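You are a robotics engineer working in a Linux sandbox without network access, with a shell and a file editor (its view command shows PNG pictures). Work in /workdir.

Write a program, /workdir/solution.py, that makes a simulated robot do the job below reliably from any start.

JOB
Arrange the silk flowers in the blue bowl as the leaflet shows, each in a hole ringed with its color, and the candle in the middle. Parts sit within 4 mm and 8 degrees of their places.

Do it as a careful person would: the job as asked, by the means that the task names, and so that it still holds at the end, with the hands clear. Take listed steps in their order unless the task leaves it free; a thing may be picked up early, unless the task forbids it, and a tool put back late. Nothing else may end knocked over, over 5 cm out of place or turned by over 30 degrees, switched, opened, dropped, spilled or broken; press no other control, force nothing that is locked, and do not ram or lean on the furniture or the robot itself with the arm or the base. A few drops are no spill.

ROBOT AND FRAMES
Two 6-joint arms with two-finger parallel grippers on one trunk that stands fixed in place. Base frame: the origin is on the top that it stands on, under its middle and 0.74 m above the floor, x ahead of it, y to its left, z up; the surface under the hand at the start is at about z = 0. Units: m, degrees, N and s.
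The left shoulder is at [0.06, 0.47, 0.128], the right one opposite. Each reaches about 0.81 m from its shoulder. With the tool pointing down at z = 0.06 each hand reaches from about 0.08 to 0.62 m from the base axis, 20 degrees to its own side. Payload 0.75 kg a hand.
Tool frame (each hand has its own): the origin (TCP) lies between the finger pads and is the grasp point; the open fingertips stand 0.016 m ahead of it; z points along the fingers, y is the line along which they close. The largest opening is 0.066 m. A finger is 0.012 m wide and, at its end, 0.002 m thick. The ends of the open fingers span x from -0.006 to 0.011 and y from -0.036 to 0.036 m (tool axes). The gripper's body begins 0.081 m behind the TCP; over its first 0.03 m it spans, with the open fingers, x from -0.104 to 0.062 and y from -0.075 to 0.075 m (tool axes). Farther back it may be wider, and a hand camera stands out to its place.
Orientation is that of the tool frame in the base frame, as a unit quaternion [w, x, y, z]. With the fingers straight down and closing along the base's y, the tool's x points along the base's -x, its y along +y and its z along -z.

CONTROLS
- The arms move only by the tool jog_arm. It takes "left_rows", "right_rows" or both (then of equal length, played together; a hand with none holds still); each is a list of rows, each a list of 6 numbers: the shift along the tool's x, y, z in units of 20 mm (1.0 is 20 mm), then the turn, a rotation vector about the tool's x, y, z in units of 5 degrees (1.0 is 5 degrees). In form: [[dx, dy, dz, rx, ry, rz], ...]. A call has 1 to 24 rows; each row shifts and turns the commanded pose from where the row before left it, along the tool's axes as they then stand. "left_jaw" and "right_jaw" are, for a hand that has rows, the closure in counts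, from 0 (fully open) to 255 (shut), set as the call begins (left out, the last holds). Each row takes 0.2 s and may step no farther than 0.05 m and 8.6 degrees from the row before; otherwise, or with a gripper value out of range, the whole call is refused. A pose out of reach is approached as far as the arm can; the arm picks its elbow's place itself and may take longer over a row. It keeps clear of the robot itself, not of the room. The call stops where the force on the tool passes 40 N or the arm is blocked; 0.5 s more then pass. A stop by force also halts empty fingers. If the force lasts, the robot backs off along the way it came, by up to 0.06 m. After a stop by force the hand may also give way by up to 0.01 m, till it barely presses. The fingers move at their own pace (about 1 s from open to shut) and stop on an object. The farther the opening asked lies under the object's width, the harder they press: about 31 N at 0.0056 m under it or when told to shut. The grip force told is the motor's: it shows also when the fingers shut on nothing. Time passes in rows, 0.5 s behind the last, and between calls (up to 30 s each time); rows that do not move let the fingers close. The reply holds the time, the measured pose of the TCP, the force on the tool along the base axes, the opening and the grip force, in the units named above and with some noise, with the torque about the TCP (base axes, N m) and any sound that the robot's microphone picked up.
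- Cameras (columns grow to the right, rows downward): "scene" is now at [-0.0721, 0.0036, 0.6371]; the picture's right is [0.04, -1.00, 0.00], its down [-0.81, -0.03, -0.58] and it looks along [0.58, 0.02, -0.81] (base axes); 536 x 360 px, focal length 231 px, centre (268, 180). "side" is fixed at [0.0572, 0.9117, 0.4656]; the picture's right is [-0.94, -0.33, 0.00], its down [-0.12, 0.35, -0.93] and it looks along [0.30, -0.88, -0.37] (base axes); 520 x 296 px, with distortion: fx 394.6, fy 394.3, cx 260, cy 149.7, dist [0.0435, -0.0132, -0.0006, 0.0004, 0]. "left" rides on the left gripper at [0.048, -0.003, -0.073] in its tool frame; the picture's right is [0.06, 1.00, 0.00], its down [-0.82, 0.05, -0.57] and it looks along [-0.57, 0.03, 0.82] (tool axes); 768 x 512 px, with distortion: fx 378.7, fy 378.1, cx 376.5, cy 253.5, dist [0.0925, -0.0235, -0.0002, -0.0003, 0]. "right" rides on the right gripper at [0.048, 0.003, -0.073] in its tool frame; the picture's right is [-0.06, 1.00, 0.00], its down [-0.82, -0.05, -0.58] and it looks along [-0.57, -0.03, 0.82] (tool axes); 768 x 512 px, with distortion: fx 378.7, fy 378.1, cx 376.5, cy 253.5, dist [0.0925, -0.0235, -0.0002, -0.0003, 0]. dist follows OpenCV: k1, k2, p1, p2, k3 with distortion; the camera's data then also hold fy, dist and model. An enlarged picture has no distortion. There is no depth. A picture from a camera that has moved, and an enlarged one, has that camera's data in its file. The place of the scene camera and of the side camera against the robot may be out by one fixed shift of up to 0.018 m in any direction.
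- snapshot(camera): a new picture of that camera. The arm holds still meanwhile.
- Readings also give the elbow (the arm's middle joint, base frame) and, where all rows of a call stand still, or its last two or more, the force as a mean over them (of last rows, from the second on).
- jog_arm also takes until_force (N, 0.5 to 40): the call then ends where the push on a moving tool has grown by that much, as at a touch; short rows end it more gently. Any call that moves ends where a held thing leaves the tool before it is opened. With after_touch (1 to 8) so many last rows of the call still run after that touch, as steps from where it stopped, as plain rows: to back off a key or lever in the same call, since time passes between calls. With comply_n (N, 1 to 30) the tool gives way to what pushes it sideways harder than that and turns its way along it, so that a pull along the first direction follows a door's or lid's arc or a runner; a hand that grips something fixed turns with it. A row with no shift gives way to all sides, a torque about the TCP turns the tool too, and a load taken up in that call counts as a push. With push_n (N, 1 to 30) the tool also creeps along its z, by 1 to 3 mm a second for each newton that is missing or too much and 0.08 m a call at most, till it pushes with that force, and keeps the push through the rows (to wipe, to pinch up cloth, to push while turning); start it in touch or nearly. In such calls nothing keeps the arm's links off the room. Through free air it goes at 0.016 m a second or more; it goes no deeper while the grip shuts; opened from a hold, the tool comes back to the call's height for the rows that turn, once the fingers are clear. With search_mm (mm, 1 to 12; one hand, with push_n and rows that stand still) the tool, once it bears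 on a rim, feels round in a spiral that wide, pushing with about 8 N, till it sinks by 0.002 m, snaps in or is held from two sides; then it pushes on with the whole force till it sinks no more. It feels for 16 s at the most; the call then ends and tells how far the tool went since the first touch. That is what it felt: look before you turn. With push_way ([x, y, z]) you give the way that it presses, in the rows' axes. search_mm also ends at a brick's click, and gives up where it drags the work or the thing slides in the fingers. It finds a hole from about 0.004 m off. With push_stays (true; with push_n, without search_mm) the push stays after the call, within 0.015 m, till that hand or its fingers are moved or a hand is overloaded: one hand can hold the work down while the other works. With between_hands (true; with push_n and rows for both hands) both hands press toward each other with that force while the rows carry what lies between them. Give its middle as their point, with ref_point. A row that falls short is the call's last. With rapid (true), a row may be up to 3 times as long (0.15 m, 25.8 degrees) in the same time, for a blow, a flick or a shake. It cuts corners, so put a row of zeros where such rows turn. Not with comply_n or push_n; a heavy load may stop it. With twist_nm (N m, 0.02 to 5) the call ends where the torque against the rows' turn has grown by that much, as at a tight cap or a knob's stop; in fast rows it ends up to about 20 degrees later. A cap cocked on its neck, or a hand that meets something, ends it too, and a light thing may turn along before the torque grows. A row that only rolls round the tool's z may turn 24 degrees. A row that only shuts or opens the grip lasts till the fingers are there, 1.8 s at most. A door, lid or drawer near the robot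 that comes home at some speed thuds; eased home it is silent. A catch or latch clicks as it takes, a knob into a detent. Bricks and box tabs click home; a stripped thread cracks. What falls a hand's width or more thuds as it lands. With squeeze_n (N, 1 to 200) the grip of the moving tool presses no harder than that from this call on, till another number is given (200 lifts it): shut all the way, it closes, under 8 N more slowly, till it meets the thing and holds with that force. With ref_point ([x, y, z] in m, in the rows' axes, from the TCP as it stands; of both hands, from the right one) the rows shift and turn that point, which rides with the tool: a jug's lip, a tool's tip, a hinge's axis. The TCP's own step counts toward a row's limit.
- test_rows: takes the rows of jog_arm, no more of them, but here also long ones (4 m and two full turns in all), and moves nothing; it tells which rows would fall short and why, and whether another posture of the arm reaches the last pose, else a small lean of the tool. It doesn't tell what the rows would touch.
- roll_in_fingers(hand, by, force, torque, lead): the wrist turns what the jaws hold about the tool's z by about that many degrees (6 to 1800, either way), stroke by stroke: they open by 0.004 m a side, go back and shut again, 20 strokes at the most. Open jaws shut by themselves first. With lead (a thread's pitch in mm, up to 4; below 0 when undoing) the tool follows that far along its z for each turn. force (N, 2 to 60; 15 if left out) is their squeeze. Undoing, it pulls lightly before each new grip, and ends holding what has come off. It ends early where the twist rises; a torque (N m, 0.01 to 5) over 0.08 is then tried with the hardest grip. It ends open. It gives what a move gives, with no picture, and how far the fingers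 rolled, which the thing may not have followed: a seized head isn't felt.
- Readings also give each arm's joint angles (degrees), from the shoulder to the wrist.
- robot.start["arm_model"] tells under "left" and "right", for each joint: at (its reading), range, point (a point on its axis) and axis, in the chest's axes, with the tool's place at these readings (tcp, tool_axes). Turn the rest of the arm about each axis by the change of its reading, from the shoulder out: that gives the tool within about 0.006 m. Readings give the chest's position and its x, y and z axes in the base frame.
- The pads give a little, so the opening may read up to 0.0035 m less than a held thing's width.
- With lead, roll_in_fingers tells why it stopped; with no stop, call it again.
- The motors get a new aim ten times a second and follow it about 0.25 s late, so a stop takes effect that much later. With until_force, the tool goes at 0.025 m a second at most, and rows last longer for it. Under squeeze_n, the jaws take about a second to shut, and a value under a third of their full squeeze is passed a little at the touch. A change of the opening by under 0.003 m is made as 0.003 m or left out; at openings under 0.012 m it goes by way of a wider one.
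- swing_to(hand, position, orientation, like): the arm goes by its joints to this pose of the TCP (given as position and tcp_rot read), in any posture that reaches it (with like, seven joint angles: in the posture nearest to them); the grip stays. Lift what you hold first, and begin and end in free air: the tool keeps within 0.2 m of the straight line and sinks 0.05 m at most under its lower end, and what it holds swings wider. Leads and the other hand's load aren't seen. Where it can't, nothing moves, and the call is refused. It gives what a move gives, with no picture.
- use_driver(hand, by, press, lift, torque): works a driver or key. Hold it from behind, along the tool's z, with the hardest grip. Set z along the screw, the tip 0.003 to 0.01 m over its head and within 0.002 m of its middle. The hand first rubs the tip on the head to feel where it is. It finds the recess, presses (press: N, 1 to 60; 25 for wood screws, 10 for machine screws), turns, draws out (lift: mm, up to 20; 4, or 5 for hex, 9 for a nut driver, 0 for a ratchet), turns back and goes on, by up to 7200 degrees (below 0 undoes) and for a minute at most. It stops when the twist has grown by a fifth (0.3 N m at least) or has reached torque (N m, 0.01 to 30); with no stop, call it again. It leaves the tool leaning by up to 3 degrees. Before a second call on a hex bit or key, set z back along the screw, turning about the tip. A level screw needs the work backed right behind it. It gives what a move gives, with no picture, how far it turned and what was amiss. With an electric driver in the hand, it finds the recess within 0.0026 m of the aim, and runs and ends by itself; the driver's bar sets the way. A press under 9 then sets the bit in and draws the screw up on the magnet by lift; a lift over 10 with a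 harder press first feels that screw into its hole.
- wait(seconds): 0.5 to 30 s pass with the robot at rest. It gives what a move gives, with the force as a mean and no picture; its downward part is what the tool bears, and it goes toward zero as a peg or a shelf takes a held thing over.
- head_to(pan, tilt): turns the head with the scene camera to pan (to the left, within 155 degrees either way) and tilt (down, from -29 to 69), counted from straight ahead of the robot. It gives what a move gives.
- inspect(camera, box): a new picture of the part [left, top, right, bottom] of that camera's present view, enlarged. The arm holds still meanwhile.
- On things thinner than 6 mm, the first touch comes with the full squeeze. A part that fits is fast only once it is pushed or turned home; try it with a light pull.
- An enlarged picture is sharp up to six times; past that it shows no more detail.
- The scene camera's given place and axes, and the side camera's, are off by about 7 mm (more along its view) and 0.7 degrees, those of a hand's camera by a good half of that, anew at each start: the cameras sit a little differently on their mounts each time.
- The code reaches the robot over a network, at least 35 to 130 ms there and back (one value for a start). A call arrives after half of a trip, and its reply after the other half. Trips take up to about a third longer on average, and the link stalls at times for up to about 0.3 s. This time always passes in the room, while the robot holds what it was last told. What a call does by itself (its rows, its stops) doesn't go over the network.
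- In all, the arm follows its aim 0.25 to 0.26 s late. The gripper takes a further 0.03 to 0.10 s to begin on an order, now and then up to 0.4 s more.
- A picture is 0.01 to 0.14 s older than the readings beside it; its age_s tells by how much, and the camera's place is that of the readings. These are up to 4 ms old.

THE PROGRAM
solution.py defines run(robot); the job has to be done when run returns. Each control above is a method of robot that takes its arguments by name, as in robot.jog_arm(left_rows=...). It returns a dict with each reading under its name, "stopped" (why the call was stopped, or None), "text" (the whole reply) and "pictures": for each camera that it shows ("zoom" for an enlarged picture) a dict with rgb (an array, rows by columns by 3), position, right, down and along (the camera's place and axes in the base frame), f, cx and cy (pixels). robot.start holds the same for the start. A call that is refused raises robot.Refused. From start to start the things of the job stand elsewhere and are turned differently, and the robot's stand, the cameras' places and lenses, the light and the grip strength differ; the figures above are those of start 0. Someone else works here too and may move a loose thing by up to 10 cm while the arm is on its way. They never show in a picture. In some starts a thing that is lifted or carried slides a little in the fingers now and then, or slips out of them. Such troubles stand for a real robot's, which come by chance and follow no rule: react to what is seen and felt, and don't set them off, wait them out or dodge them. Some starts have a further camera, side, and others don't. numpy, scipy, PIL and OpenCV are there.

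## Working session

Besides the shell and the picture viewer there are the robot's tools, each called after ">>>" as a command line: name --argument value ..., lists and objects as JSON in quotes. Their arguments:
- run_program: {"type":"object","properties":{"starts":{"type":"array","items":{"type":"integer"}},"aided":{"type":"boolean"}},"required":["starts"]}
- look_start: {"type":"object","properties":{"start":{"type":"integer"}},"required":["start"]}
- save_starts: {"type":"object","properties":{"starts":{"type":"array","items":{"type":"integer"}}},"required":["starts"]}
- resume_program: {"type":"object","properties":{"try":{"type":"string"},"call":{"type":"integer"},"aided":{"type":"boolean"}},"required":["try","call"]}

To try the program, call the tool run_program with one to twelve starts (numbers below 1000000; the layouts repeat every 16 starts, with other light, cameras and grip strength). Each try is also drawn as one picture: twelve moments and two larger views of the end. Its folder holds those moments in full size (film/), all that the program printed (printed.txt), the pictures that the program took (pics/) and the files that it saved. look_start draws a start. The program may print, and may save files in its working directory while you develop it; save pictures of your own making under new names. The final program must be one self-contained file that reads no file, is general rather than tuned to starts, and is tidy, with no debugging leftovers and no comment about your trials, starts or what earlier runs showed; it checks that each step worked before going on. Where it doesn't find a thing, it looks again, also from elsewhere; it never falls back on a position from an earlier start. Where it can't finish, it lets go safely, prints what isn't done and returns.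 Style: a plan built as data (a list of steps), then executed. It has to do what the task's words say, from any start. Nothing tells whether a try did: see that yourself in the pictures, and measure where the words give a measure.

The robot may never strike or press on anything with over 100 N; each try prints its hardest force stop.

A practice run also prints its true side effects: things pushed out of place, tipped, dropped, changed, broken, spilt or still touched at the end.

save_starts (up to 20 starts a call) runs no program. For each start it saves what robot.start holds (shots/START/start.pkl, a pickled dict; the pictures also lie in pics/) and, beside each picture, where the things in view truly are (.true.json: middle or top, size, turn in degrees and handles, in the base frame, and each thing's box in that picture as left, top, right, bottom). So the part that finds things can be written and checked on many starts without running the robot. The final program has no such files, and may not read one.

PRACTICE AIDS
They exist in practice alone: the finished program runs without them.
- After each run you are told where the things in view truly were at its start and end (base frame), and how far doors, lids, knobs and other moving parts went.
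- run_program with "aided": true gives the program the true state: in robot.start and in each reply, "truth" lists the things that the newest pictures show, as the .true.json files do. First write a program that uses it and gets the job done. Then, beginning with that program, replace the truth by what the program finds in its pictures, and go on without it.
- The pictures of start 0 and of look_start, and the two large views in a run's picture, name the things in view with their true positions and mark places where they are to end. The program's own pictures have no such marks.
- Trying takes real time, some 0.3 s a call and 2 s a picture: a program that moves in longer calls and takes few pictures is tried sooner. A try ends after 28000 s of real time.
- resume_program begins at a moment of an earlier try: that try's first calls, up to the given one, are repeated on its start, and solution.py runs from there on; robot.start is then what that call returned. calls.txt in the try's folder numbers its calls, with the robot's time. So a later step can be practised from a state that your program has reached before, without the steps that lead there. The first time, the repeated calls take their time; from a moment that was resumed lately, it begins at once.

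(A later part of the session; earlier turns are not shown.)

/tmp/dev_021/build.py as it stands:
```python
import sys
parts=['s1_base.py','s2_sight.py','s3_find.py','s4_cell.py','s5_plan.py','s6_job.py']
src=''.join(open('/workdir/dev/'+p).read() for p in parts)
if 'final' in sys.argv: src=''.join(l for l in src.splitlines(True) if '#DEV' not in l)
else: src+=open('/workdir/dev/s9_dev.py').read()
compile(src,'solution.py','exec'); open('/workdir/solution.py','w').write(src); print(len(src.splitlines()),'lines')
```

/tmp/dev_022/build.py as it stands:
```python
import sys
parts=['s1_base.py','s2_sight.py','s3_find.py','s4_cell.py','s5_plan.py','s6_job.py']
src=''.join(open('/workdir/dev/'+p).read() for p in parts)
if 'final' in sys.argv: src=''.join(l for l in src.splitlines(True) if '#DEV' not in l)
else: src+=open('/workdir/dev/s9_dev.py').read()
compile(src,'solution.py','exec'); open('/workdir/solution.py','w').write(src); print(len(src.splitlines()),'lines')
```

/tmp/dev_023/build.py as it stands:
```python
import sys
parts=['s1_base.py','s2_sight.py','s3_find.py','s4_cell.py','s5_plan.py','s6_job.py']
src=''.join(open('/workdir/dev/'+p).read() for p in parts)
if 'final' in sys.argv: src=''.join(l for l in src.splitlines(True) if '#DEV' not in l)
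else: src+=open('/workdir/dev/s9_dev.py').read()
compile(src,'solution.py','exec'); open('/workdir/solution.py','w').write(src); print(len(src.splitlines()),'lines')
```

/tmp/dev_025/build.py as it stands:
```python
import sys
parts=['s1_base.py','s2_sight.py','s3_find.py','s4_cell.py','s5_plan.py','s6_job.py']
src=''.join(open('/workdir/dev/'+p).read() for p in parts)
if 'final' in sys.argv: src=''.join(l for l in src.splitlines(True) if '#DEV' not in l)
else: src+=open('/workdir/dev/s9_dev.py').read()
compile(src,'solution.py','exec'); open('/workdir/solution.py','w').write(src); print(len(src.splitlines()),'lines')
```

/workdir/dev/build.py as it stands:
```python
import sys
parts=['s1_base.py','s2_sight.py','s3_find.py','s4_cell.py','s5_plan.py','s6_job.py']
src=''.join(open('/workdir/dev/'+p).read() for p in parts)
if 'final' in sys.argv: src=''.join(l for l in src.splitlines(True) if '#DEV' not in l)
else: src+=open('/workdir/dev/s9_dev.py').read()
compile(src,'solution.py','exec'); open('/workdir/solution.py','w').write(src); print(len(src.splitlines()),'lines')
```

>>> run_program --starts '[147,148,149,150,151,152,153,154,155,156,157,158]'

```text
start 147: the simulator could not run this start; take another

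start 148: the program did not end by itself; ended at 242 s after 141 calls; force stops 0; side effects: none; picture: runs/043_start148/film.png
truly, at the start (base frame, m): footed bowl middle [0.295, 0.124, 0.036], turned -171.0 degrees; flower frog middle [0.285, 0.331, 0.027], turned 140.0 degrees; white silk chrysanthemum middle [0.175, -0.316, 0.016], turned -53.0 degrees; red silk rose middle [0.378, -0.094, 0.013], turned -58.0 degrees; white silk chrysanthemum middle [0.344, 0.484, 0.016], turned -110.0 degrees; red silk rose middle [0.404, -0.467, 0.013], turned 69.0 degrees; white silk chrysanthemum middle [0.491, 0.325, 0.016], turned -49.0 degrees; red silk rose middle [0.554, -0.262, 0.013], turned 121.0 degrees; yellow silk tulip middle [0.481, 0.022, 0.011], turned -161.0 degrees; yellow silk tulip middle [0.466, -0.402, 0.011], turned 113.0 degrees; yellow silk tulip middle [0.176, -0.232, 0.011], turned 23.0 degrees; taper candle middle [0.414, 0.441, 0.102], turned -86.0 degrees; stem holder middle [0.261, -0.217, 0.018], turned -85.0 degrees; stem holder middle [0.385, -0.274, 0.018], turned -82.0 degrees; stem holder middle [0.419, 0.373, 0.018], turned -86.0 degrees; centerpiece leaflet middle [0.676, 0.043, 0.133], turned -92.0 degrees
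truly, at the end (base frame, m): footed bowl middle [0.295, 0.124, 0.036], turned -171.0 degrees; flower frog middle [0.293, 0.124, 0.074], turned 135.0 degrees; white silk chrysanthemum middle [0.175, -0.316, 0.016], turned -53.0 degrees; red silk rose middle [0.378, -0.094, 0.013], turned -58.0 degrees; white silk chrysanthemum middle [0.344, 0.484, 0.016], turned -110.0 degrees; red silk rose middle [0.404, -0.467, 0.013], turned 69.0 degrees; white silk chrysanthemum middle [0.491, 0.325, 0.016], turned -49.0 degrees; red silk rose middle [0.554, -0.262, 0.013], turned 121.0 degrees; yellow silk tulip middle [0.481, 0.022, 0.011], turned -161.0 degrees; yellow silk tulip middle [0.466, -0.402, 0.011], turned 113.0 degrees; yellow silk tulip middle [0.176, -0.232, 0.011], turned 23.0 degrees; taper candle middle [0.414, 0.441, 0.102], turned -86.0 degrees; stem holder middle [0.385, -0.274, 0.018], turned -82.0 degrees; stem holder middle [0.261, -0.217, 0.018], turned -85.0 degrees; stem holder middle [0.419, 0.373, 0.018], turned -86.0 degrees

start 149: the program ran to its end; ended at 1423 s after 717 calls; force stops 0; side effects: none; picture: runs/043_start149/film.png
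truly, at the start (base frame, m): footed bowl middle [0.378, 0.119, 0.036], turned 95.0 degrees; flower frog middle [0.149, 0.276, 0.027], turned -115.0 degrees; white silk chrysanthemum middle [0.515, -0.152, 0.016], turned -108.0 degrees; red silk rose middle [0.222, -0.534, 0.014], turned -163.0 degrees; white silk chrysanthemum middle [0.373, 0.536, 0.016], turned -4.0 degrees; red silk rose middle [0.323, -0.403, 0.016], turned -70.0 degrees; white silk chrysanthemum middle [0.542, 0.342, 0.052], turned -46.0 degrees; red silk rose middle [0.188, -0.017, 0.013], turned 74.0 degrees; yellow silk tulip middle [0.416, -0.383, 0.011], turned 83.0 degrees; yellow silk tulip middle [0.306, -0.043, 0.011], turned -141.0 degrees; yellow silk tulip middle [0.362, -0.461, 0.011], turned -91.0 degrees; taper candle middle [0.406, 0.464, 0.102], turned -70.0 degrees; stem holder middle [0.228, -0.222, 0.018], turned -96.0 degrees; stem holder middle [0.363, -0.258, 0.018], turned -84.0 degrees; stem holder middle [0.429, 0.4, 0.018], turned -70.0 degrees; centerpiece leaflet middle [0.64, 0.133, 0.133], turned -84.0 degrees
truly, at the end (base frame, m): footed bowl middle [0.378, 0.119, 0.036], turned 95.0 degrees; flower frog middle [0.379, 0.119, 0.074], turned -120.0 degrees; white silk chrysanthemum middle [0.349, 0.171, 0.105], turned 54.0 degrees; red silk rose middle [0.408, 0.067, 0.106], turned 157.0 degrees; white silk chrysanthemum middle [0.44, 0.119, 0.105], turned -76.0 degrees; red silk rose middle [0.41, 0.172, 0.105], turned 63.0 degrees; white silk chrysanthemum middle [0.349, 0.066, 0.105], turned -103.0 degrees; red silk rose middle [0.32, 0.117, 0.106], turned -54.0 degrees; yellow silk tulip middle [0.341, 0.14, 0.138], turned 134.0 degrees; yellow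 silk tulip middle [0.415, 0.142, 0.138], turned -1.0 degrees; yellow silk tulip middle [0.378, 0.076, 0.138], turned 136.0 degrees; taper candle middle [0.38, 0.119, 0.172], turned 111.0 degrees
set white chrysanthemum 3: no loose white chrysanthemum is in sight
The centerpiece is done.

start 150: the simulator could not run this start; take another

start 151: the program ran to its end; ended at 1163 s after 590 calls; force stops 0; side effects: none; picture: runs/043_start151/film.png
truly, at the start (base frame, m): footed bowl middle [0.282, 0.113, 0.036], turned 3.0 degrees; flower frog middle [0.096, 0.261, 0.027], turned 138.0 degrees; white silk chrysanthemum middle [0.393, -0.388, 0.016], turned -161.0 degrees; red silk rose middle [0.42, 0.063, 0.013], turned 1.0 degrees; white silk chrysanthemum middle [0.35, 0.552, 0.016], turned -9.0 degrees; red silk rose middle [0.558, -0.239, 0.013], turned -156.0 degrees; white silk chrysanthemum middle [0.371, 0.254, 0.016], turned 2.0 degrees; red silk rose middle [0.195, -0.039, 0.013], turned 120.0 degrees; yellow silk tulip middle [0.287, -0.487, 0.01], turned -173.0 degrees; yellow silk tulip middle [0.238, -0.318, 0.011], turned 42.0 degrees; yellow silk tulip middle [0.477, -0.35, 0.011], turned -23.0 degrees; taper candle middle [0.383, 0.457, 0.102], turned -99.0 degrees; stem holder middle [0.372, 0.39, 0.018], turned -99.0 degrees; centerpiece leaflet middle [0.626, 0.1, 0.133], turned -91.0 degrees
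truly, at the end (base frame, m): footed bowl middle [0.282, 0.113, 0.036], turned 3.0 degrees; flower frog middle [0.283, 0.112, 0.074], turned 134.0 degrees; white silk chrysanthemum middle [0.24, 0.155, 0.105], turned 64.0 degrees; red silk rose middle [0.298, 0.17, 0.106], turned -156.0 degrees; white silk chrysanthemum middle [0.267, 0.054, 0.105], turned -122.0 degrees; red silk rose middle [0.326, 0.071, 0.106], turned 49.0 degrees; white silk chrysanthemum middle [0.341, 0.127, 0.105], turned -125.0 degrees; red silk rose middle [0.225, 0.098, 0.106], turned 31.0 degrees; yellow silk tulip middle [0.242, 0.122, 0.138], turned -18.0 degrees; yellow silk tulip middle [0.313, 0.143, 0.138], turned -26.0 degrees; yellow silk tulip middle [0.294, 0.07, 0.138], turned -151.0 degrees; taper candle middle [0.283, 0.112, 0.172], turned 100.0 degrees; stem holder middle [0.372, 0.39, 0.018], turned -99.0 degrees
The centerpiece is done.

start 152: the simulator could not run this start; take another

start 153: the simulator could not run this start; take another

start 154: the simulator could not run this start; take another

start 155: the program ran to its end; ended at 1219 s after 587 calls; force stops 0; side effects: none; picture: runs/043_start155/film.png
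truly, at the start (base frame, m): footed bowl middle [0.402, 0.07, 0.036], turned 89.0 degrees; flower frog middle [0.158, 0.235, 0.027], turned 157.0 degrees; white silk chrysanthemum middle [0.166, -0.145, 0.016], turned 71.0 degrees; red silk rose middle [0.248, 0.033, 0.013], turned 155.0 degrees; white silk chrysanthemum middle [0.25, 0.592, 0.016], turned -11.0 degrees; red silk rose middle [0.267, -0.359, 0.013], turned -97.0 degrees; white silk chrysanthemum middle [0.47, 0.37, 0.016], turned -98.0 degrees; red silk rose middle [0.461, -0.255, 0.013], turned -140.0 degrees; yellow silk tulip middle [0.206, -0.345, 0.011], turned -179.0 degrees; yellow silk tulip middle [0.348, -0.357, 0.011], turned 81.0 degrees; yellow silk tulip middle [0.465, -0.146, 0.011], turned 48.0 degrees; taper candle middle [0.326, 0.523, 0.102], turned -80.0 degrees; stem holder middle [0.267, -0.202, 0.018], turned -89.0 degrees; stem holder middle [0.377, -0.2, 0.018], turned -89.0 degrees; centerpiece leaflet middle [0.62, 0.085, 0.133], turned -89.0 degrees; stem holder middle [0.338, 0.456, 0.018], turned -80.0 degrees
truly, at the end (base frame, m): footed bowl middle [0.402, 0.07, 0.036], turned 89.0 degrees; flower frog middle [0.402, 0.069, 0.074], turned 136.0 degrees; white silk chrysanthemum middle [0.359, 0.111, 0.105], turned 32.0 degrees; red silk rose middle [0.416, 0.126, 0.106], turned -144.0 degrees; white silk chrysanthemum middle [0.387, 0.01, 0.105], turned -1.0 degrees; red silk rose middle [0.446, 0.025, 0.105], turned -61.0 degrees; white silk chrysanthemum middle [0.46, 0.086, 0.105], turned -73.0 degrees; red silk rose middle [0.345, 0.052, 0.106], turned -33.0 degrees; yellow silk tulip middle [0.432, 0.099, 0.138], turned -16.0 degrees; yellow silk tulip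 middle [0.414, 0.027, 0.138], turned -156.0 degrees; yellow silk tulip middle [0.36, 0.079, 0.138], turned 91.0 degrees; taper candle middle [0.402, 0.069, 0.172], turned 97.0 degrees; stem holder middle [0.338, 0.456, 0.018], turned -80.0 degrees
The centerpiece is done.

start 156: the program ran to its end; ended at 1366 s after 679 calls; force stops 0; side effects: none; picture: runs/043_start156/film.png
truly, at the start (base frame, m): footed bowl middle [0.244, -0.073, 0.036], turned -161.0 degrees; flower frog middle [0.168, 0.201, 0.027], turned 118.0 degrees; white silk chrysanthemum middle [0.467, -0.165, 0.016], turned -143.0 degrees; red silk rose middle [0.292, -0.559, 0.013], turned 82.0 degrees; white silk chrysanthemum middle [0.461, 0.224, 0.016], turned 94.0 degrees; red silk rose middle [0.072, -0.296, 0.013], turned 1.0 degrees; white silk chrysanthemum middle [0.365, 0.09, 0.016], turned -108.0 degrees; red silk rose middle [0.461, -0.265, 0.013], turned -132.0 degrees; yellow silk tulip middle [0.432, -0.447, 0.011], turned -37.0 degrees; yellow silk tulip middle [0.389, -0.095, 0.011], turned -73.0 degrees; yellow silk tulip middle [0.669, -0.519, 0.011], turned -153.0 degrees; taper candle middle [0.38, 0.318, 0.102], turned -90.0 degrees; stem holder middle [0.38, 0.25, 0.018], turned -90.0 degrees; stem holder middle [0.26, -0.33, 0.018], turned -90.0 degrees; stem holder middle [0.37, -0.33, 0.018], turned -90.0 degrees
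truly, at the end (base frame, m): footed bowl middle [0.244, -0.073, 0.036], turned -161.0 degrees; flower frog middle [0.245, -0.072, 0.074], turned 165.0 degrees; white silk chrysanthemum middle [0.261, -0.131, 0.105], turned 122.0 degrees; red silk rose middle [0.203, -0.116, 0.106], turned -32.0 degrees; white silk chrysanthemum middle [0.187, -0.058, 0.105], turned -135.0 degrees; red silk rose middle [0.303, -0.087, 0.106], turned 88.0 degrees; white silk chrysanthemum middle [0.288, -0.03, 0.105], turned -87.0 degrees; red silk rose middle [0.231, -0.013, 0.105], turned 1.0 degrees; yellow silk tulip middle [0.254, -0.031, 0.138], turned 110.0 degrees; yellow silk tulip middle [0.275, -0.103, 0.138], turned 117.0 degrees; yellow silk tulip middle [0.203, -0.083, 0.138], turned 119.0 degrees; taper candle middle [0.246, -0.073, 0.172], turned -106.0 degrees; stem holder middle [0.26, -0.33, 0.018], turned -90.0 degrees; stem holder middle [0.37, -0.33, 0.018], turned -90.0 degrees
set yellow tulip 1: the yellow tulip is not where it was seen
set yellow tulip 3: no loose yellow tulip is in sight
The centerpiece is done.

start 157: the simulator could not run this start; take another

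start 158: the program ran to its end; ended at 1333 s after 661 calls; force stops 0; side effects: none; picture: runs/043_start158/film.png
truly, at the start (base frame, m): footed bowl middle [0.367, 0.103, 0.036], turned -80.0 degrees; flower frog middle [0.08, 0.205, 0.027], turned 6.0 degrees; white silk chrysanthemum middle [0.183, -0.19, 0.016], turned -167.0 degrees; red silk rose middle [0.383, -0.335, 0.029], turned 158.0 degrees; white silk chrysanthemum middle [0.291, 0.522, 0.016], turned -14.0 degrees; red silk rose middle [0.514, -0.169, 0.013], turned -50.0 degrees; white silk chrysanthemum middle [0.404, 0.292, 0.016], turned 80.0 degrees; red silk rose middle [0.19, 0.069, 0.013], turned -55.0 degrees; yellow silk tulip middle [0.388, -0.046, 0.011], turned 88.0 degrees; yellow silk tulip middle [0.257, -0.364, 0.011], turned 108.0 degrees; yellow silk tulip middle [0.185, -0.073, 0.011], turned 178.0 degrees; taper candle middle [0.272, 0.447, 0.102], turned -67.0 degrees; stem holder middle [0.26, -0.18, 0.018], turned -90.0 degrees; stem holder middle [0.37, -0.18, 0.018], turned -90.0 degrees; centerpiece leaflet middle [0.63, 0.161, 0.133], turned -92.0 degrees; stem holder middle [0.299, 0.384, 0.018], turned -67.0 degrees
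truly, at the end (base frame, m): footed bowl middle [0.367, 0.103, 0.036], turned -80.0 degrees; flower frog middle [0.367, 0.104, 0.074], turned -1.0 degrees; white silk chrysanthemum middle [0.336, 0.052, 0.105], turned -17.0 degrees; red silk rose middle [0.397, 0.053, 0.106], turned 53.0 degrees; white silk chrysanthemum middle [0.338, 0.157, 0.105], turned -44.0 degrees; red silk rose middle [0.397, 0.155, 0.106], turned -155.0 degrees; white silk chrysanthemum middle [0.428, 0.104, 0.105], turned -102.0 degrees; red silk rose middle [0.308, 0.105, 0.106], turned -54.0 degrees; yellow silk tulip middle [0.367, 0.061, 0.138], turned 165.0 degrees; yellow silk tulip middle [0.33, 0.126, 0.138], turned 108.0 degrees; yellow silk tulip middle [0.404, 0.126, 0.138], turned -27.0 degrees; taper candle middle [0.368, 0.104, 0.172], turned 106.0 degrees; stem holder middle [0.299, 0.384, 0.018], turned -67.0 degrees
set red rose 2: the red rose can't go into a hole as it is held
The centerpiece is done.
```

```bash
cd /workdir; ls runs | tail -15; ls -la runs/043_start148 | head -20; echo ---; cat runs/043_start148/printed.txt; echo ---; tail -8 runs/043_start148/calls.txt; ls runs/043_start148/pics | tail -6; echo ---; df -h /workdir /tmp; free -m; du -sh runs shots data 2>/dev/null; cmp solution.py /tmp/final_043.py && echo same
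```

```text
040_start144
041_start144
042_start144
043_start147
043_start148
043_start149
043_start150
043_start151
043_start152
043_start153
043_start154
043_start155
043_start156
043_start157
043_start158
total 1520
drwxr-xr-x   4 agent agent    4096 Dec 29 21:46 .
drwxr-xr-x 144 agent agent    4096 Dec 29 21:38 ..
-rw-r--r--   1 agent agent    2689 Jan  1  1970 calls.txt
drwxr-xr-x   2 agent agent    4096 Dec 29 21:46 film
-rw-r--r--   1 agent agent 1425620 Jan  1  1970 film.png
drwxr-xr-x   2 agent agent    4096 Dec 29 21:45 pics
-rw-r--r--   1 agent agent       0 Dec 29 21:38 printed.txt
-rw-r--r--   1 agent agent  104536 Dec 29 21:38 solution.py
---
---
134 228.1 s jog_arm
135 228.2 s snapshot
136 233.1 s jog_arm
137 233.2 s snapshot
138 236.7 s jog_arm
139 236.7 s snapshot
140 241.7 s jog_arm
141 241.7 s snapshot
163_right.json
163_right.png
165_right.json
165_right.png
167_right.json
167_right.png
---
Filesystem      Size  Used Avail Use% Mounted on
/dev/vda        252G   11G   71G  13% /
/dev/vda        252G   11G   71G  13% /
               total        used        free      shared  buff/cache   available
Mem:            3984         310        3739          13         119        3674
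Swap:              0           0           0
8.1G	runs
566M	shots
214M	data
same
```

```bash
cd /workdir; for s in 147 150 152 153 154 157; do echo "== $s"; ls -la runs/043_start$s 2>&1 | head -8; done; ps aux --sort=-rss | head -8; uptime
```

```text
== 147
total 128
drwxr-xr-x   4 agent agent   4096 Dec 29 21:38 .
drwxr-xr-x 144 agent agent   4096 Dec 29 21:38 ..
drwxr-xr-x   2 agent agent  12288 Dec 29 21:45 .link
drwxr-xr-x   2 agent agent   4096 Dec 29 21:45 pics
-rw-r--r--   1 agent agent      0 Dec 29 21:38 printed.txt
-rw-r--r--   1 agent agent 104536 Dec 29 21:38 solution.py
== 150
total 128
drwxr-xr-x   4 agent agent   4096 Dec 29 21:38 .
drwxr-xr-x 144 agent agent   4096 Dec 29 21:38 ..
drwxr-xr-x   2 agent agent  12288 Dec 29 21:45 .link
drwxr-xr-x   2 agent agent   4096 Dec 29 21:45 pics
-rw-r--r--   1 agent agent      0 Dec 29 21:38 printed.txt
-rw-r--r--   1 agent agent 104536 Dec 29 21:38 solution.py
== 152
total 128
drwxr-xr-x   4 agent agent   4096 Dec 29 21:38 .
drwxr-xr-x 144 agent agent   4096 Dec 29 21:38 ..
drwxr-xr-x   2 agent agent  12288 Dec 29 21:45 .link
drwxr-xr-x   2 agent agent   4096 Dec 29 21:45 pics
-rw-r--r--   1 agent agent      0 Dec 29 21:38 printed.txt
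-rw-r--r--   1 agent agent 104536 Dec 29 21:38 solution.py
== 153
total 128
drwxr-xr-x   4 agent agent   4096 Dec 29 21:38 .
drwxr-xr-x 144 agent agent   4096 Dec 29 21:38 ..
drwxr-xr-x   2 agent agent  12288 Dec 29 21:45 .link
drwxr-xr-x   2 agent agent   4096 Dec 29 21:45 pics
-rw-r--r--   1 agent agent      0 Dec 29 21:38 printed.txt
-rw-r--r--   1 agent agent 104536 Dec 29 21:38 solution.py
== 154
total 128
drwxr-xr-x   4 agent agent   4096 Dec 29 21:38 .
drwxr-xr-x 144 agent agent   4096 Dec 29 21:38 ..
drwxr-xr-x   2 agent agent  12288 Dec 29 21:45 .link
drwxr-xr-x   2 agent agent   4096 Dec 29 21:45 pics
-rw-r--r--   1 agent agent      0 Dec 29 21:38 printed.txt
-rw-r--r--   1 agent agent 104536 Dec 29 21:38 solution.py
== 157
total 128
drwxr-xr-x   4 agent agent   4096 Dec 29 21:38 .
drwxr-xr-x 144 agent agent   4096 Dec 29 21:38 ..
drwxr-xr-x   2 agent agent  12288 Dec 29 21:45 .link
drwxr-xr-x   2 agent agent   4096 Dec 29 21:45 pics
-rw-r--r--   1 agent agent      0 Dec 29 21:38 printed.txt
-rw-r--r--   1 agent agent 104536 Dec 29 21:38 solution.py
USER       PID %CPU %MEM    VSZ   RSS TTY      STAT START   TIME COMMAND
root         1  0.6  0.3  67488 14600 ?        S<Ll 10:58   4:54 /process_api --firecracker-init --addr 0.0.0.0:2024 --max-ws-buffer-size 32768 --block-local-connections --log-vsock-port 5002 --control-vsock-port 5001 --listen-vsock-port 2024 --tcp-readiness-only --auth-required
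agent    18999  0.0  0.1   7112  4232 ?        R    22:42   0:00 ps aux --sort=-rss
agent      433  0.0  0.0   6088  3560 ?        Ss   10:58   0:00 bash /dev/fd/3
agent    18984  0.0  0.0   6088  3332 ?        S    22:42   0:00 bash /dev/fd/3
agent    19000  0.0  0.0   7696  3248 ?        S    22:42   0:00 head -8
agent    18985  0.0  0.0   5828  3036 ?        S    22:42   0:00 bash /dev/fd/3
 22:42:18 up 11:44,  0 users,  load average: 0.01, 0.02, 0.54
```

```bash
cd /workdir/dev; python build.py; cat > mon.sh <<'EOF'
#!/bin/bash
# logs available memory and the largest process for a while
for i in $(seq 1 ${1:-900}); do
  echo "$(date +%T) $(free -m | awk '/Mem/{print $7}') $(ps -u agent -o rss= | sort -n | tail -1)"
  sleep 4
done > /tmp/mem.log
EOF
chmod +x mon.sh; (setsid nohup ./mon.sh 800 >/dev/null 2>&1 &) ; echo started
```

```text
2255 lines
started
```

>>> run_program --starts '[144,147,148,150,152,153,154,157]'

```text
start 144: the program ran to its end; ended at 3007 s after 1542 calls; force stops 0; side effects: none; picture: runs/044_start144/film.png
truly, at the start (base frame, m): footed bowl middle [0.421, 0.144, 0.036], turned -83.0 degrees; flower frog middle [0.254, 0.382, 0.027], turned -116.0 degrees; white silk chrysanthemum middle [0.331, -0.287, 0.016], turned -130.0 degrees; red silk rose middle [0.256, -0.058, 0.013], turned -177.0 degrees; white silk chrysanthemum middle [0.519, 0.317, 0.016], turned -89.0 degrees; red silk rose middle [0.125, 0.104, 0.013], turned -104.0 degrees; white silk chrysanthemum middle [0.424, 0.289, 0.016], turned -112.0 degrees; red silk rose middle [0.504, -0.25, 0.013], turned 39.0 degrees; yellow silk tulip middle [0.521, -0.104, 0.011], turned -178.0 degrees; yellow silk tulip middle [0.418, -0.296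, 0.011], turned 93.0 degrees; yellow silk tulip middle [0.234, -0.248, 0.011], turned -156.0 degrees; taper candle middle [0.434, 0.517, 0.102], turned -83.0 degrees; stem holder middle [0.31, -0.13, 0.018], turned -90.0 degrees; stem holder middle [0.42, -0.13, 0.018], turned -90.0 degrees; centerpiece leaflet middle [0.673, 0.18, 0.133], turned -87.0 degrees; stem holder middle [0.442, 0.45, 0.018], turned -83.0 degrees
truly, at the end (base frame, m): footed bowl middle [0.421, 0.144, 0.036], turned -82.0 degrees; flower frog middle [0.421, 0.143, 0.074], turned -9.0 degrees; white silk chrysanthemum middle [0.384, 0.096, 0.105], turned 155.0 degrees; red silk rose middle [0.446, 0.087, 0.105], turned -3.0 degrees; white silk chrysanthemum middle [0.481, 0.134, 0.105], turned -57.0 degrees; red silk rose middle [0.458, 0.189, 0.106], turned -152.0 degrees; white silk chrysanthemum middle [0.4, 0.199, 0.105], turned 63.0 degrees; red silk rose middle [0.362, 0.151, 0.106], turned -57.0 degrees; yellow silk tulip middle [0.388, 0.17, 0.138], turned 52.0 degrees; yellow silk tulip middle [0.417, 0.1, 0.138], turned 176.0 degrees; yellow silk tulip middle [0.461, 0.16, 0.138], turned -25.0 degrees; taper candle middle [0.421, 0.142, 0.172], turned 153.0 degrees; stem holder middle [0.442, 0.45, 0.018], turned -82.0 degrees
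set white chrysanthemum 2: the white chrysanthemum does not go into its hole
set white chrysanthemum 3: the fingers did not close on the white chrysanthemum
set red rose 3: no hand can get at a red rose
set red rose 3: no hand can get at a red rose
set red rose 3: no hand can get at a red rose
set red rose 3: the red rose can't go into a hole as it is held
set red rose 3: the red rose does not go into its hole
set yellow tulip 2: the yellow tulip does not go into its hole
The centerpiece is done.

start 147: the program ran to its end; ended at 1065 s after 575 calls; force stops 0; side effects: none; picture: runs/044_start147/film.png
truly, at the start (base frame, m): footed bowl middle [0.244, 0.087, 0.036], turned 112.0 degrees; flower frog middle [0.238, 0.28, 0.027], turned -79.0 degrees; white silk chrysanthemum middle [0.294, -0.368, 0.016], turned -8.0 degrees; red silk rose middle [0.13, -0.06, 0.013], turned -88.0 degrees; white silk chrysanthemum middle [0.198, 0.373, 0.016], turned 76.0 degrees; red silk rose middle [0.188, -0.327, 0.013], turned 89.0 degrees; white silk chrysanthemum middle [0.438, 0.275, 0.016], turned 40.0 degrees; red silk rose middle [0.157, -0.159, 0.013], turned 7.0 degrees; yellow silk tulip middle [0.457, 0.194, 0.011], turned 146.0 degrees; yellow silk tulip middle [0.352, -0.348, 0.011], turned 21.0 degrees; yellow silk tulip middle [0.462, -0.241, 0.011], turned -173.0 degrees; taper candle middle [0.371, 0.5, 0.102], turned -88.0 degrees; stem holder middle [0.26, -0.18, 0.018], turned -90.0 degrees; stem holder middle [0.37, -0.18, 0.018], turned -90.0 degrees; centerpiece leaflet middle [0.624, 0.142, 0.133], turned -88.0 degrees; stem holder middle [0.373, 0.432, 0.018], turned -88.0 degrees
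truly, at the end (base frame, m): footed bowl middle [0.244, 0.087, 0.036], turned 112.0 degrees; flower frog middle [0.244, 0.085, 0.074], turned -90.0 degrees; white silk chrysanthemum middle [0.192, 0.115, 0.105], turned 79.0 degrees; red silk rose middle [0.244, 0.145, 0.106], turned -177.0 degrees; white silk chrysanthemum middle [0.244, 0.025, 0.105], turned -149.0 degrees; red silk rose middle [0.298, 0.057, 0.105], turned 47.0 degrees; white silk chrysanthemum middle [0.297, 0.116, 0.105], turned -102.0 degrees; red silk rose middle [0.192, 0.056, 0.106], turned 93.0 degrees; yellow silk tulip middle [0.202, 0.088, 0.138], turned 29.0 degrees; yellow silk tulip middle [0.266, 0.049, 0.138], turned 175.0 degrees; yellow silk tulip middle [0.265, 0.122, 0.138], turned 138.0 degrees; taper candle middle [0.245, 0.085, 0.172], turned -180.0 degrees; stem holder middle [0.373, 0.432, 0.018], turned -88.0 degrees
The centerpiece is done.

start 148: the program ran to its end; ended at 1233 s after 673 calls; force stops 0; side effects: none; picture: runs/044_start148/film.png
truly, at the start (base frame, m): footed bowl middle [0.295, 0.124, 0.036], turned -171.0 degrees; flower frog middle [0.285, 0.331, 0.027], turned 140.0 degrees; white silk chrysanthemum middle [0.175, -0.316, 0.016], turned -53.0 degrees; red silk rose middle [0.378, -0.094, 0.013], turned -58.0 degrees; white silk chrysanthemum middle [0.344, 0.484, 0.016], turned -110.0 degrees; red silk rose middle [0.404, -0.467, 0.013], turned 69.0 degrees; white silk chrysanthemum middle [0.491, 0.325, 0.016], turned -49.0 degrees; red silk rose middle [0.554, -0.262, 0.013], turned 121.0 degrees; yellow silk tulip middle [0.481, 0.022, 0.011], turned -161.0 degrees; yellow silk tulip middle [0.466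, -0.402, 0.011], turned 113.0 degrees; yellow silk tulip middle [0.176, -0.232, 0.011], turned 23.0 degrees; taper candle middle [0.414, 0.441, 0.102], turned -86.0 degrees; stem holder middle [0.261, -0.217, 0.018], turned -85.0 degrees; stem holder middle [0.385, -0.274, 0.018], turned -82.0 degrees; stem holder middle [0.419, 0.373, 0.018], turned -86.0 degrees; centerpiece leaflet middle [0.676, 0.043, 0.133], turned -92.0 degrees
truly, at the end (base frame, m): footed bowl middle [0.295, 0.124, 0.036], turned -171.0 degrees; flower frog middle [0.296, 0.124, 0.074], turned 135.0 degrees; white silk chrysanthemum middle [0.354, 0.14, 0.105], turned 92.0 degrees; red silk rose middle [0.239, 0.109, 0.106], turned 15.0 degrees; white silk chrysanthemum middle [0.253, 0.167, 0.105], turned -39.0 degrees; red silk rose middle [0.34, 0.081, 0.105], turned -47.0 degrees; white silk chrysanthemum middle [0.28, 0.066, 0.105], turned -121.0 degrees; red silk rose middle [0.311, 0.181, 0.106], turned -138.0 degrees; yellow silk tulip middle [0.254, 0.135, 0.138], turned 61.0 degrees; yellow silk tulip middle [0.326, 0.154, 0.138], turned 150.0 degrees; yellow silk tulip middle [0.306, 0.082, 0.138], turned 91.0 degrees; taper candle middle [0.296, 0.124, 0.172], turned 90.0 degrees
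set red rose 1: the red rose is not to be seen in the hand
The centerpiece is done.

start 150: the program ran to its end; ended at 1119 s after 611 calls; force stops 0; side effects: none; picture: runs/044_start150/film.png
truly, at the start (base frame, m): footed bowl middle [0.238, 0.05, 0.036], turned 74.0 degrees; flower frog middle [0.24, 0.27, 0.027], turned -39.0 degrees; white silk chrysanthemum middle [0.278, -0.394, 0.016], turned -170.0 degrees; red silk rose middle [0.511, -0.106, 0.013], turned -162.0 degrees; white silk chrysanthemum middle [0.54, 0.347, 0.016], turned 90.0 degrees; red silk rose middle [0.135, -0.165, 0.013], turned -156.0 degrees; white silk chrysanthemum middle [0.273, 0.407, 0.016], turned -150.0 degrees; red silk rose middle [0.538, -0.029, 0.013], turned -156.0 degrees; yellow silk tulip middle [0.497, 0.118, 0.011], turned 132.0 degrees; yellow silk tulip middle [0.374, -0.39, 0.011], turned -49.0 degrees; yellow silk tulip middle [0.501, -0.263, 0.011], turned 142.0 degrees; taper candle middle [0.464, 0.437, 0.102], turned -77.0 degrees; stem holder middle [0.302, -0.22, 0.018], turned -92.0 degrees; stem holder middle [0.411, -0.223, 0.018], turned -92.0 degrees; centerpiece leaflet middle [0.669, 0.05, 0.133], turned -90.0 degrees; stem holder middle [0.48, 0.371, 0.018], turned -77.0 degrees
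truly, at the end (base frame, m): footed bowl middle [0.238, 0.05, 0.036], turned 74.0 degrees; flower frog middle [0.239, 0.05, 0.074], turned 76.0 degrees; white silk chrysanthemum middle [0.254, 0.108, 0.105], turned 36.0 degrees; red silk rose middle [0.196, 0.092, 0.106], turned 44.0 degrees; white silk chrysanthemum middle [0.181, 0.034, 0.105], turned 147.0 degrees; red silk rose middle [0.225, -0.008, 0.106], turned 59.0 degrees; white silk chrysanthemum middle [0.282, 0.008, 0.105], turned -127.0 degrees; red silk rose middle [0.299, 0.066, 0.105], turned -1.0 degrees; yellow silk tulip middle [0.208, 0.021, 0.138], turned 82.0 degrees; yellow silk tulip middle [0.228, 0.091, 0.138], turned 180.0 degrees; yellow silk tulip middle [0.279, 0.037, 0.138], turned -167.0 degrees; taper candle middle [0.239, 0.05, 0.172], turned -151.0 degrees
set red rose 3: something keeps the fingers from the red rose
The centerpiece is done.

start 152: the program ran to its end; ended at 1102 s after 595 calls; force stops 0; side effects: none; picture: runs/044_start152/film.png
truly, at the start (base frame, m): footed bowl middle [0.227, 0.144, 0.036], turned -101.0 degrees; flower frog middle [0.257, 0.34, 0.027], turned -97.0 degrees; white silk chrysanthemum middle [0.457, -0.363, 0.016], turned 107.0 degrees; red silk rose middle [0.509, -0.102, 0.013], turned -32.0 degrees; white silk chrysanthemum middle [0.449, 0.466, 0.016], turned -137.0 degrees; red silk rose middle [0.167, -0.01, 0.013], turned -102.0 degrees; white silk chrysanthemum middle [0.385, 0.17, 0.016], turned 80.0 degrees; red silk rose middle [0.28, -0.372, 0.014], turned 123.0 degrees; yellow silk tulip middle [0.462, 0.135, 0.011], turned 168.0 degrees; yellow silk tulip middle [0.525, -0.245, 0.011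], turned 162.0 degrees; yellow silk tulip middle [0.38, 0.111, 0.011], turned -44.0 degrees; taper candle middle [0.509, 0.446, 0.102], turned -108.0 degrees; stem holder middle [0.311, -0.147, 0.018], turned -90.0 degrees; stem holder middle [0.42, -0.13, 0.018], turned -90.0 degrees; stem holder middle [0.488, 0.381, 0.018], turned -108.0 degrees; centerpiece leaflet middle [0.666, 0.213, 0.133], turned -91.0 degrees
truly, at the end (base frame, m): footed bowl middle [0.227, 0.144, 0.036], turned -101.0 degrees; flower frog middle [0.228, 0.144, 0.074], turned -120.0 degrees; white silk chrysanthemum middle [0.199, 0.091, 0.105], turned 17.0 degrees; red silk rose middle [0.258, 0.093, 0.106], turned 124.0 degrees; white silk chrysanthemum middle [0.197, 0.195, 0.105], turned -31.0 degrees; red silk rose middle [0.257, 0.196, 0.106], turned -163.0 degrees; white silk chrysanthemum middle [0.289, 0.144, 0.105], turned -132.0 degrees; red silk rose middle [0.167, 0.142, 0.105], turned -127.0 degrees; yellow silk tulip middle [0.228, 0.101, 0.138], turned -16.0 degrees; yellow silk tulip middle [0.191, 0.164, 0.138], turned -171.0 degrees; yellow silk tulip middle [0.265, 0.167, 0.138], turned 18.0 degrees; taper candle middle [0.228, 0.144, 0.172], turned 48.0 degrees
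The centerpiece is done.

start 153: the program ran to its end; ended at 1222 s after 655 calls; force stops 0; side effects: none; picture: runs/044_start153/film.png
truly, at the start (base frame, m): footed bowl middle [0.375, 0.053, 0.036], turned -91.0 degrees; flower frog middle [0.197, 0.195, 0.027], turned -125.0 degrees; white silk chrysanthemum middle [0.144, -0.254, 0.016], turned -90.0 degrees; red silk rose middle [0.619, -0.313, 0.013], turned 158.0 degrees; white silk chrysanthemum middle [0.505, 0.037, 0.016], turned 95.0 degrees; red silk rose middle [0.193, -0.009, 0.013], turned -77.0 degrees; white silk chrysanthemum middle [0.333, 0.346, 0.016], turned 79.0 degrees; red silk rose middle [0.212, -0.366, 0.013], turned 119.0 degrees; yellow silk tulip middle [0.526, 0.14, 0.011], turned 12.0 degrees; yellow silk tulip middle [0.267, 0.041, 0.011], turned 10.0 degrees; yellow silk tulip middle [0.502, -0.296, 0.011], turned 11.0 degrees; taper candle middle [0.436, 0.445, 0.102], turned -90.0 degrees; stem holder middle [0.31, -0.23, 0.018], turned -90.0 degrees; stem holder middle [0.42, -0.23, 0.018], turned -90.0 degrees; stem holder middle [0.437, 0.377, 0.018], turned -90.0 degrees; centerpiece leaflet middle [0.683, 0.022, 0.133], turned -91.0 degrees
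truly, at the end (base frame, m): footed bowl middle [0.375, 0.053, 0.036], turned -91.0 degrees; flower frog middle [0.376, 0.053, 0.074], turned -29.0 degrees; white silk chrysanthemum middle [0.325, 0.021, 0.105], turned 121.0 degrees; red silk rose middle [0.323, 0.084, 0.105], turned 74.0 degrees; white silk chrysanthemum middle [0.429, 0.023, 0.105], turned -80.0 degrees; red silk rose middle [0.378, -0.007, 0.106], turned 42.0 degrees; white silk chrysanthemum middle [0.375, 0.113, 0.105], turned -73.0 degrees; red silk rose middle [0.426, 0.086, 0.106], turned 122.0 degrees; yellow silk tulip middle [0.419, 0.056, 0.138], turned -60.0 degrees; yellow silk tulip middle [0.353, 0.089, 0.138], turned 48.0 degrees; yellow silk tulip middle [0.356, 0.015, 0.138], turned 178.0 degrees; taper candle middle [0.376, 0.053, 0.172], turned -126.0 degrees
The centerpiece is done.

start 154: the program ran to its end; ended at 1017 s after 548 calls; force stops 0; side effects: none; picture: runs/044_start154/film.png
truly, at the start (base frame, m): footed bowl middle [0.423, 0.072, 0.036], turned 13.0 degrees; flower frog middle [0.19, 0.105, 0.027], turned 63.0 degrees; white silk chrysanthemum middle [0.355, -0.45, 0.016], turned 36.0 degrees; red silk rose middle [0.522, -0.256, 0.013], turned -114.0 degrees; white silk chrysanthemum middle [0.241, 0.329, 0.016], turned -12.0 degrees; red silk rose middle [0.137, -0.027, 0.013], turned 62.0 degrees; white silk chrysanthemum middle [0.348, 0.279, 0.016], turned -101.0 degrees; red silk rose middle [0.277, -0.232, 0.032], turned 71.0 degrees; yellow silk tulip middle [0.188, -0.096, 0.011], turned 45.0 degrees; yellow silk tulip middle [0.466, -0.085, 0.011], turned -101.0 degrees; yellow silk tulip middle [0.474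, -0.383, 0.011], turned 156.0 degrees; taper candle middle [0.443, 0.417, 0.102], turned -91.0 degrees; stem holder middle [0.324, -0.258, 0.018], turned -94.0 degrees; stem holder middle [0.434, -0.265, 0.018], turned -94.0 degrees; stem holder middle [0.442, 0.349, 0.018], turned -91.0 degrees; centerpiece leaflet middle [0.677, 0.121, 0.133], turned -91.0 degrees
truly, at the end (base frame, m): footed bowl middle [0.423, 0.072, 0.036], turned 13.0 degrees; flower frog middle [0.424, 0.071, 0.074], turned -135.0 degrees; white silk chrysanthemum middle [0.383, 0.028, 0.105], turned 103.0 degrees; red silk rose middle [0.441, 0.014, 0.106], turned 57.0 degrees; white silk chrysanthemum middle [0.483, 0.056, 0.105], turned -91.0 degrees; red silk rose middle [0.467, 0.113, 0.106], turned -63.0 degrees; white silk chrysanthemum middle [0.409, 0.13, 0.105], turned -76.0 degrees; red silk rose middle [0.366, 0.089, 0.106], turned 70.0 degrees; yellow silk tulip middle [0.465, 0.082, 0.138], turned 120.0 degrees; yellow silk tulip middle [0.413, 0.03, 0.138], turned -165.0 degrees; yellow silk tulip middle [0.393, 0.1, 0.138], turned 128.0 degrees; taper candle middle [0.425, 0.072, 0.172], turned 149.0 degrees
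The centerpiece is done.

start 157: the program ran to its end; ended at 1507 s after 807 calls; force stops 0; side effects: none; picture: runs/044_start157/film.png
truly, at the start (base frame, m): footed bowl middle [0.362, 0.079, 0.036], turned 2.0 degrees; flower frog middle [0.241, 0.252, 0.027], turned 94.0 degrees; white silk chrysanthemum middle [0.501, -0.203, 0.016], turned -131.0 degrees; red silk rose middle [0.219, 0.06, 0.013], turned 154.0 degrees; white silk chrysanthemum middle [0.372, 0.558, 0.016], turned 5.0 degrees; red silk rose middle [0.289, -0.182, 0.067], turned 63.0 degrees; white silk chrysanthemum middle [0.251, 0.41, 0.016], turned 88.0 degrees; red silk rose middle [0.124, -0.188, 0.013], turned -14.0 degrees; yellow silk tulip middle [0.388, -0.043, 0.011], turned -40.0 degrees; yellow silk tulip middle [0.351, -0.4, 0.011], turned 131.0 degrees; yellow silk tulip middle [0.415, -0.423, 0.016], turned -117.0 degrees; taper candle middle [0.364, 0.412, 0.102], turned -76.0 degrees; stem holder middle [0.291, -0.217, 0.018], turned -87.0 degrees; stem holder middle [0.38, 0.346, 0.018], turned -76.0 degrees; stem holder middle [0.4, -0.211, 0.018], turned -87.0 degrees; centerpiece leaflet middle [0.585, 0.086, 0.133], turned -93.0 degrees
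truly, at the end (base frame, m): footed bowl middle [0.362, 0.079, 0.036], turned 2.0 degrees; flower frog middle [0.363, 0.079, 0.074], turned -134.0 degrees; white silk chrysanthemum middle [0.322, 0.035, 0.105], turned 137.0 degrees; red silk rose middle [0.403, 0.123, 0.106], turned -176.0 degrees; white silk chrysanthemum middle [0.346, 0.137, 0.105], turned -26.0 degrees; red silk rose middle [0.38, 0.022, 0.106], turned 58.0 degrees; white silk chrysanthemum middle [0.421, 0.065, 0.105], turned -91.0 degrees; red silk rose middle [0.306, 0.094, 0.106], turned -13.0 degrees; yellow silk tulip middle [0.404, 0.092, 0.138], turned -29.0 degrees; yellow silk tulip middle [0.331, 0.108, 0.138], turned 75.0 degrees; yellow silk tulip middle [0.353, 0.038, 0.138], turned 31.0 degrees; taper candle middle [0.363, 0.079, 0.172], turned -100.0 degrees; stem holder middle [0.38, 0.346, 0.018], turned -76.0 degrees
calibrate on the frog: the frog did not stay in sight at one place
set the candle: the left arm was stopped on its way (stopped in row 14 (left hand): the held thing left the tool; the commanded pose is now the measured one)
set the candle: the candle is not where it was seen
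The centerpiece is done.
```

```bash
cd /workdir; ls /tmp | head -20; grep calibrated runs/044_start144/dev.txt | sed 's/np.float64//g'; grep calibrated runs/037_start144/dev.txt | sed 's/np.float64//g'; awk -F'[][|]' '$2>=203 && $2<=250' runs/044_start144/dev.txt | cut -c1-200
```

```text
a.png
a.txt
acc1.pkl
acc2.pkl
adv.py
after.txt
b.png
b.txt
bash_jobs.1000
bash_tool_3c0a0624-12c4-4a19-98dc-93878197f50f
before.txt
c1.txt
c2.txt
dev.txt
dev_021
dev_022
dev_023
dev_025
dev_043
e.py
[47|55|93s]   calibrated [('s', 8, (0.07)), ('l', 8, (0.14)), ('l', 8, (0.16)), ('l', 8, (0.22)), ('l', 7, (0.16)), ('l', 7, (0.25)), ('l', 8, (0.13))] [0.2511 0.3803 0.0281] [[-1.5, 0.3, 0.6, 4.4, -0.4, -3.3], [-0.0, 0.0, 0.0, 0.0, -0.0, -0.0]]
[117|135|234s]   calibrated [('s', 8, (0.09)), ('l', 7, (0.39)), ('l', 7, (0.24)), ('l', 8, (0.13)), ('l', 7, (0.28)), ('l', 8, (0.14)), ('r', 6, (0.1)), ('r', 8, (0.08)), ('r', 7, (0.08))] [0.4267 0.1478 0.0727] [[-2.5, 0.3, 0.2, 4.3, -0.2, -2.9], [0.7, -0.9, 1.5, 1.0, -4.6, 2.1]]
[47|55|93s]   calibrated [('s', 8, (0.06)), ('l', 8, (0.15)), ('l', 8, (0.16)), ('l', 8, (0.23)), ('l', 7, (0.18)), ('l', 7, (0.26)), ('l', 8, (0.14)), ('r', 6, (0.12)), ('r', 5, (0.1))] [0.2528 0.3844 0.0283] [[-2.7, 0.3, 0.7, 4.4, -0.4, -3.5], [0.7, -0.9, 1.1, 1.0, -4.5, 2.4]]
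[117|135|228s]   calibrated [('s', 8, (0.04)), ('l', 8, (0.17)), ('l', 8, (0.25)), ('l', 7, (0.51)), ('l', 7, (0.63)), ('l', 7, (0.44)), ('r', 4, (0.69)), ('r', 7, (0.26)), ('r', 8, (0.43)), ('r', 7, (0.79)), ('r', 8, (0.47))] [0.4246 0.1478 0.0743] [[-2.4, 0.2, 0.1, 4.3, -0.1, -2.9], [0.6, -0.0, 0.5, 1.2, -4.6, 1.7]]
[205|235|401s]    path right 0.035 1
[208|239|408s]   in hand turned 2.0 grip [-1.4  0.1 -1.8] fit [0.9895 0.539  0.    ] axis [-0.8602 -0.0336 -0.5088]
[208|239|408s]    held chrys mid [ 0.448 -0.126  0.153] axis [ 0.05 -0.75  0.66] fit [0.99 0.54 0.  ] score 30
[209|241|408s]   track 8 [-1.4489  0.3839  0.1378] 0.003 6
[209|241|408s]    path right 0.035 1
[211|243|415s]    approach [-2.5 -1.4 -6.2] [ 0.1  -0.03  0.77 -0.13 -0.31  0.02] lag [-0.16 -0.59 -1.01  0.14  0.13 -0.07] way [-1.2  3.9 -1.6 -3.4  1.6  3.7] 1.5
[212|244|416s]    approach [-1.9  1.5 -1.4] [ 0.25  0.19 -0.12  0.27  0.04 -0.55] lag [-0.33 -0.72 -0.93 -0.05  0.11  0.31] way [-1.2  3.9 -1.6 -3.4  1.6  3.7] 1.4
[213|245|417s]    approach [-1.2  0.9  2.5] [ 0.14 -0.13 -0.09 -0.11  0.09  0.63] lag [-0.4  -0.66 -0.88  0.    0.06 -0.  ] way [-1.2  3.9 -1.6 -3.4  1.6  3.7] 0.8999999999999999
[214|246|419s]    advance -4 [ 2.5 -2.2 -6.9] [-2.8 -3.1  5.5] [ 0.3 -0.5 -0.2  0.1  0.4  0. ] 3.1
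[215|247|420s]    advance 0 [  5.3  -2.4 -10.2] [-2.9 -3.4  6.9] [ 0.3 -0.5 -0.6  0.   0.6 -0.3] 4.5
[215|247|420s]   pushed -10.2 True [-2.9 -3.4  6.9] 0.0364
[215|247|420s]   NOT IN 0.0364
[216|248|422s]    path right 0.035 2
[219|252|430s]    path right 0.035 1
[221|255|435s]   in hand turned 13.1 grip [0.9 0.3 0.3] fit [0.9769 0.7957 0.5766] axis [-0.9536 -0.0266 -0.2999]
[221|255|435s]    held chrys mid [0.366 0.019 0.179] axis [ 0.7  -0.22  0.68] fit [0.98 0.8  0.58] score 34
[222|257|435s]   track 8 [-0.0614  0.0148  0.1312] 0.0 6
[222|257|435s]    path right 0.035 2
[225|260|446s]    approach [ 2.6 -2.3 -6.3] [-0.28  0.14  0.47 -0.39 -0.42  0.2 ] lag [-0.12 -0.8  -1.36  0.39  0.49 -0.21] way [ 1.2  4.  -2.2  2.   1.6 -2.1] -1.1
[226|261|447s]    approach [ 0.6 -0.5  0.2] [-0.09  0.01  0.    0.08  0.11 -0.44] lag [-0.06 -0.81 -1.36  0.34  0.41  0.1 ] way [ 1.2  4.  -2.2  2.   1.6 -2.1] -0.8
[227|262|448s]    approach [ 1.2 -0.1 -0.8] [-0.08  0.1  -0.12 -0.14 -0.11 -0.06] lag [-0.02 -0.86 -1.3   0.4   0.47  0.12] way [ 1.2  4.  -2.2  2.   1.6 -2.1] -0.40000000000000013
[228|263|449s]    advance -4 [ 1.  -0.1 -0.9] [-2.6 -2.1  0.8] [ 0.  -0.1 -0.2 -0.2 -0.2  0.4] -0.4
[229|264|450s]    advance 0 [ 0.5 -0.7 -1.9] [-2.2 -3.3  1.1] [ 0.1 -0.1  0.1  0.5  0.2 -0.4] -0.1
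[230|265|452s]    advance 4 [ 2.7 -1.7 -4.6] [-4.1 -3.6  3.1] [ 0.1  0.1 -0.7  0.2  0.6 -0.1] 1.9
[231|266|453s]    advance 8 [ 3.8 -1.7 -8. ] [-1.4 -2.2  5.8] [ 0.1 -0.4 -0.4  0.4  0.3  0.1] 4.6
[231|266|453s]   pushed 0.0 True [-1.4 -2.2  5.8] 0.0364
[231|266|453s]   NOT IN 0.0364
[232|267|455s]    path right 0.035 2
[234|270|459s]    path right 0.035 1
[236|273|462s]   in hand turned 3.6 grip [-1.4 -0.  -0.2] fit [1.     1.     0.7544] axis [-0.9364  0.0049 -0.351 ]
[236|273|462s]    held chrys mid [0.329 0.018 0.171] axis [ 0.42 -0.52  0.74] fit [1.   1.   0.75] score 39
[237|275|462s]   track 8 [-0.0336  0.0593  0.1255] 0.0 6
[237|275|462s]    path right 0.035 1
[239|277|467s]    approach [-0.5  0.3 -3. ] [ 0.09  0.14  0.07 -0.22 -0.26  0.24] lag [-0.19 -0.98 -0.94  0.4   0.39 -0.03] way [-1.2  4.1 -2.   2.   1.6 -2.5] 3.7
[240|278|468s]    approach [ 0.1 -0.5 -0.4] [-0.05 -0.04  0.09 -0.08  0.01  0.2 ] lag [-0.15 -0.95 -1.01  0.45  0.38 -0.18] way [-1.2  4.1 -2.   2.   1.6 -2.5] 3.0
[241|279|469s]    approach [-0.5  0.4 -0. ] [0.07 0.04 0.01 0.2  0.04 0.06] lag [-0.19 -0.97 -1.01  0.36  0.36 -0.21] way [-1.2  4.1 -2.   2.   1.6 -2.5] 3.3
[242|280|470s]    advance -4 [ 0.4 -0.7 -1.6] [-2.6 -1.6  0.9] [ 0.  -0.  -0.   0.2  0.3  0. ] 0.2
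[243|281|471s]    advance 0 [-0.3 -0.8  0.5] [-3.4 -2.1  1.1] [ 0.1  0.2 -0.   0.2  0.2 -0.2] 0.4
[244|282|473s]    advance 4 [-0.8 -0.6  0.5] [-3.2 -2.   1. ] [ 0.   0.1  0.1  0.1  0.2 -0.4] 0.3
[245|283|474s]    advance 8 [-0.9 -0.7  0.1] [-2.5 -2.5  0.6] [ 0.   0.   0.1  0.   0.2 -0.3] -0.1
[246|284|475s]    advance 12 [-0.4 -0.1 -1.2] [-4.4 -3.2  0.3] [ 0.1 -0.4  0.3 -0.3 -0.4  0.1] -0.4
[247|285|476s]    advance 17 [-0.1 -0.6  1.1] [-1.7 -3.4  2. ] [ 0.1  0.1 -0.2 -0.4 -0.2  0.1] 1.3
[248|286|478s]    advance 22 [ 1.5 -1.1 -3.6] [-3.7 -4.4  1.9] [ 0.  -0.1 -0.2  0.1  0.4  0.4] -0.1
[249|287|479s]    advance 26 [ 2.5 -1.5 -6.6] [-5.1 -4.9  4.7] [ 0.1 -0.4 -0.1  0.5  0.5  0.2] 2.7
[249|287|479s]   pushed 19.4 True [-5.1 -4.9  4.7] 0.0364
[249|287|479s]   NOT IN 0.0364
[250|288|481s]    path right 0.035 1
```

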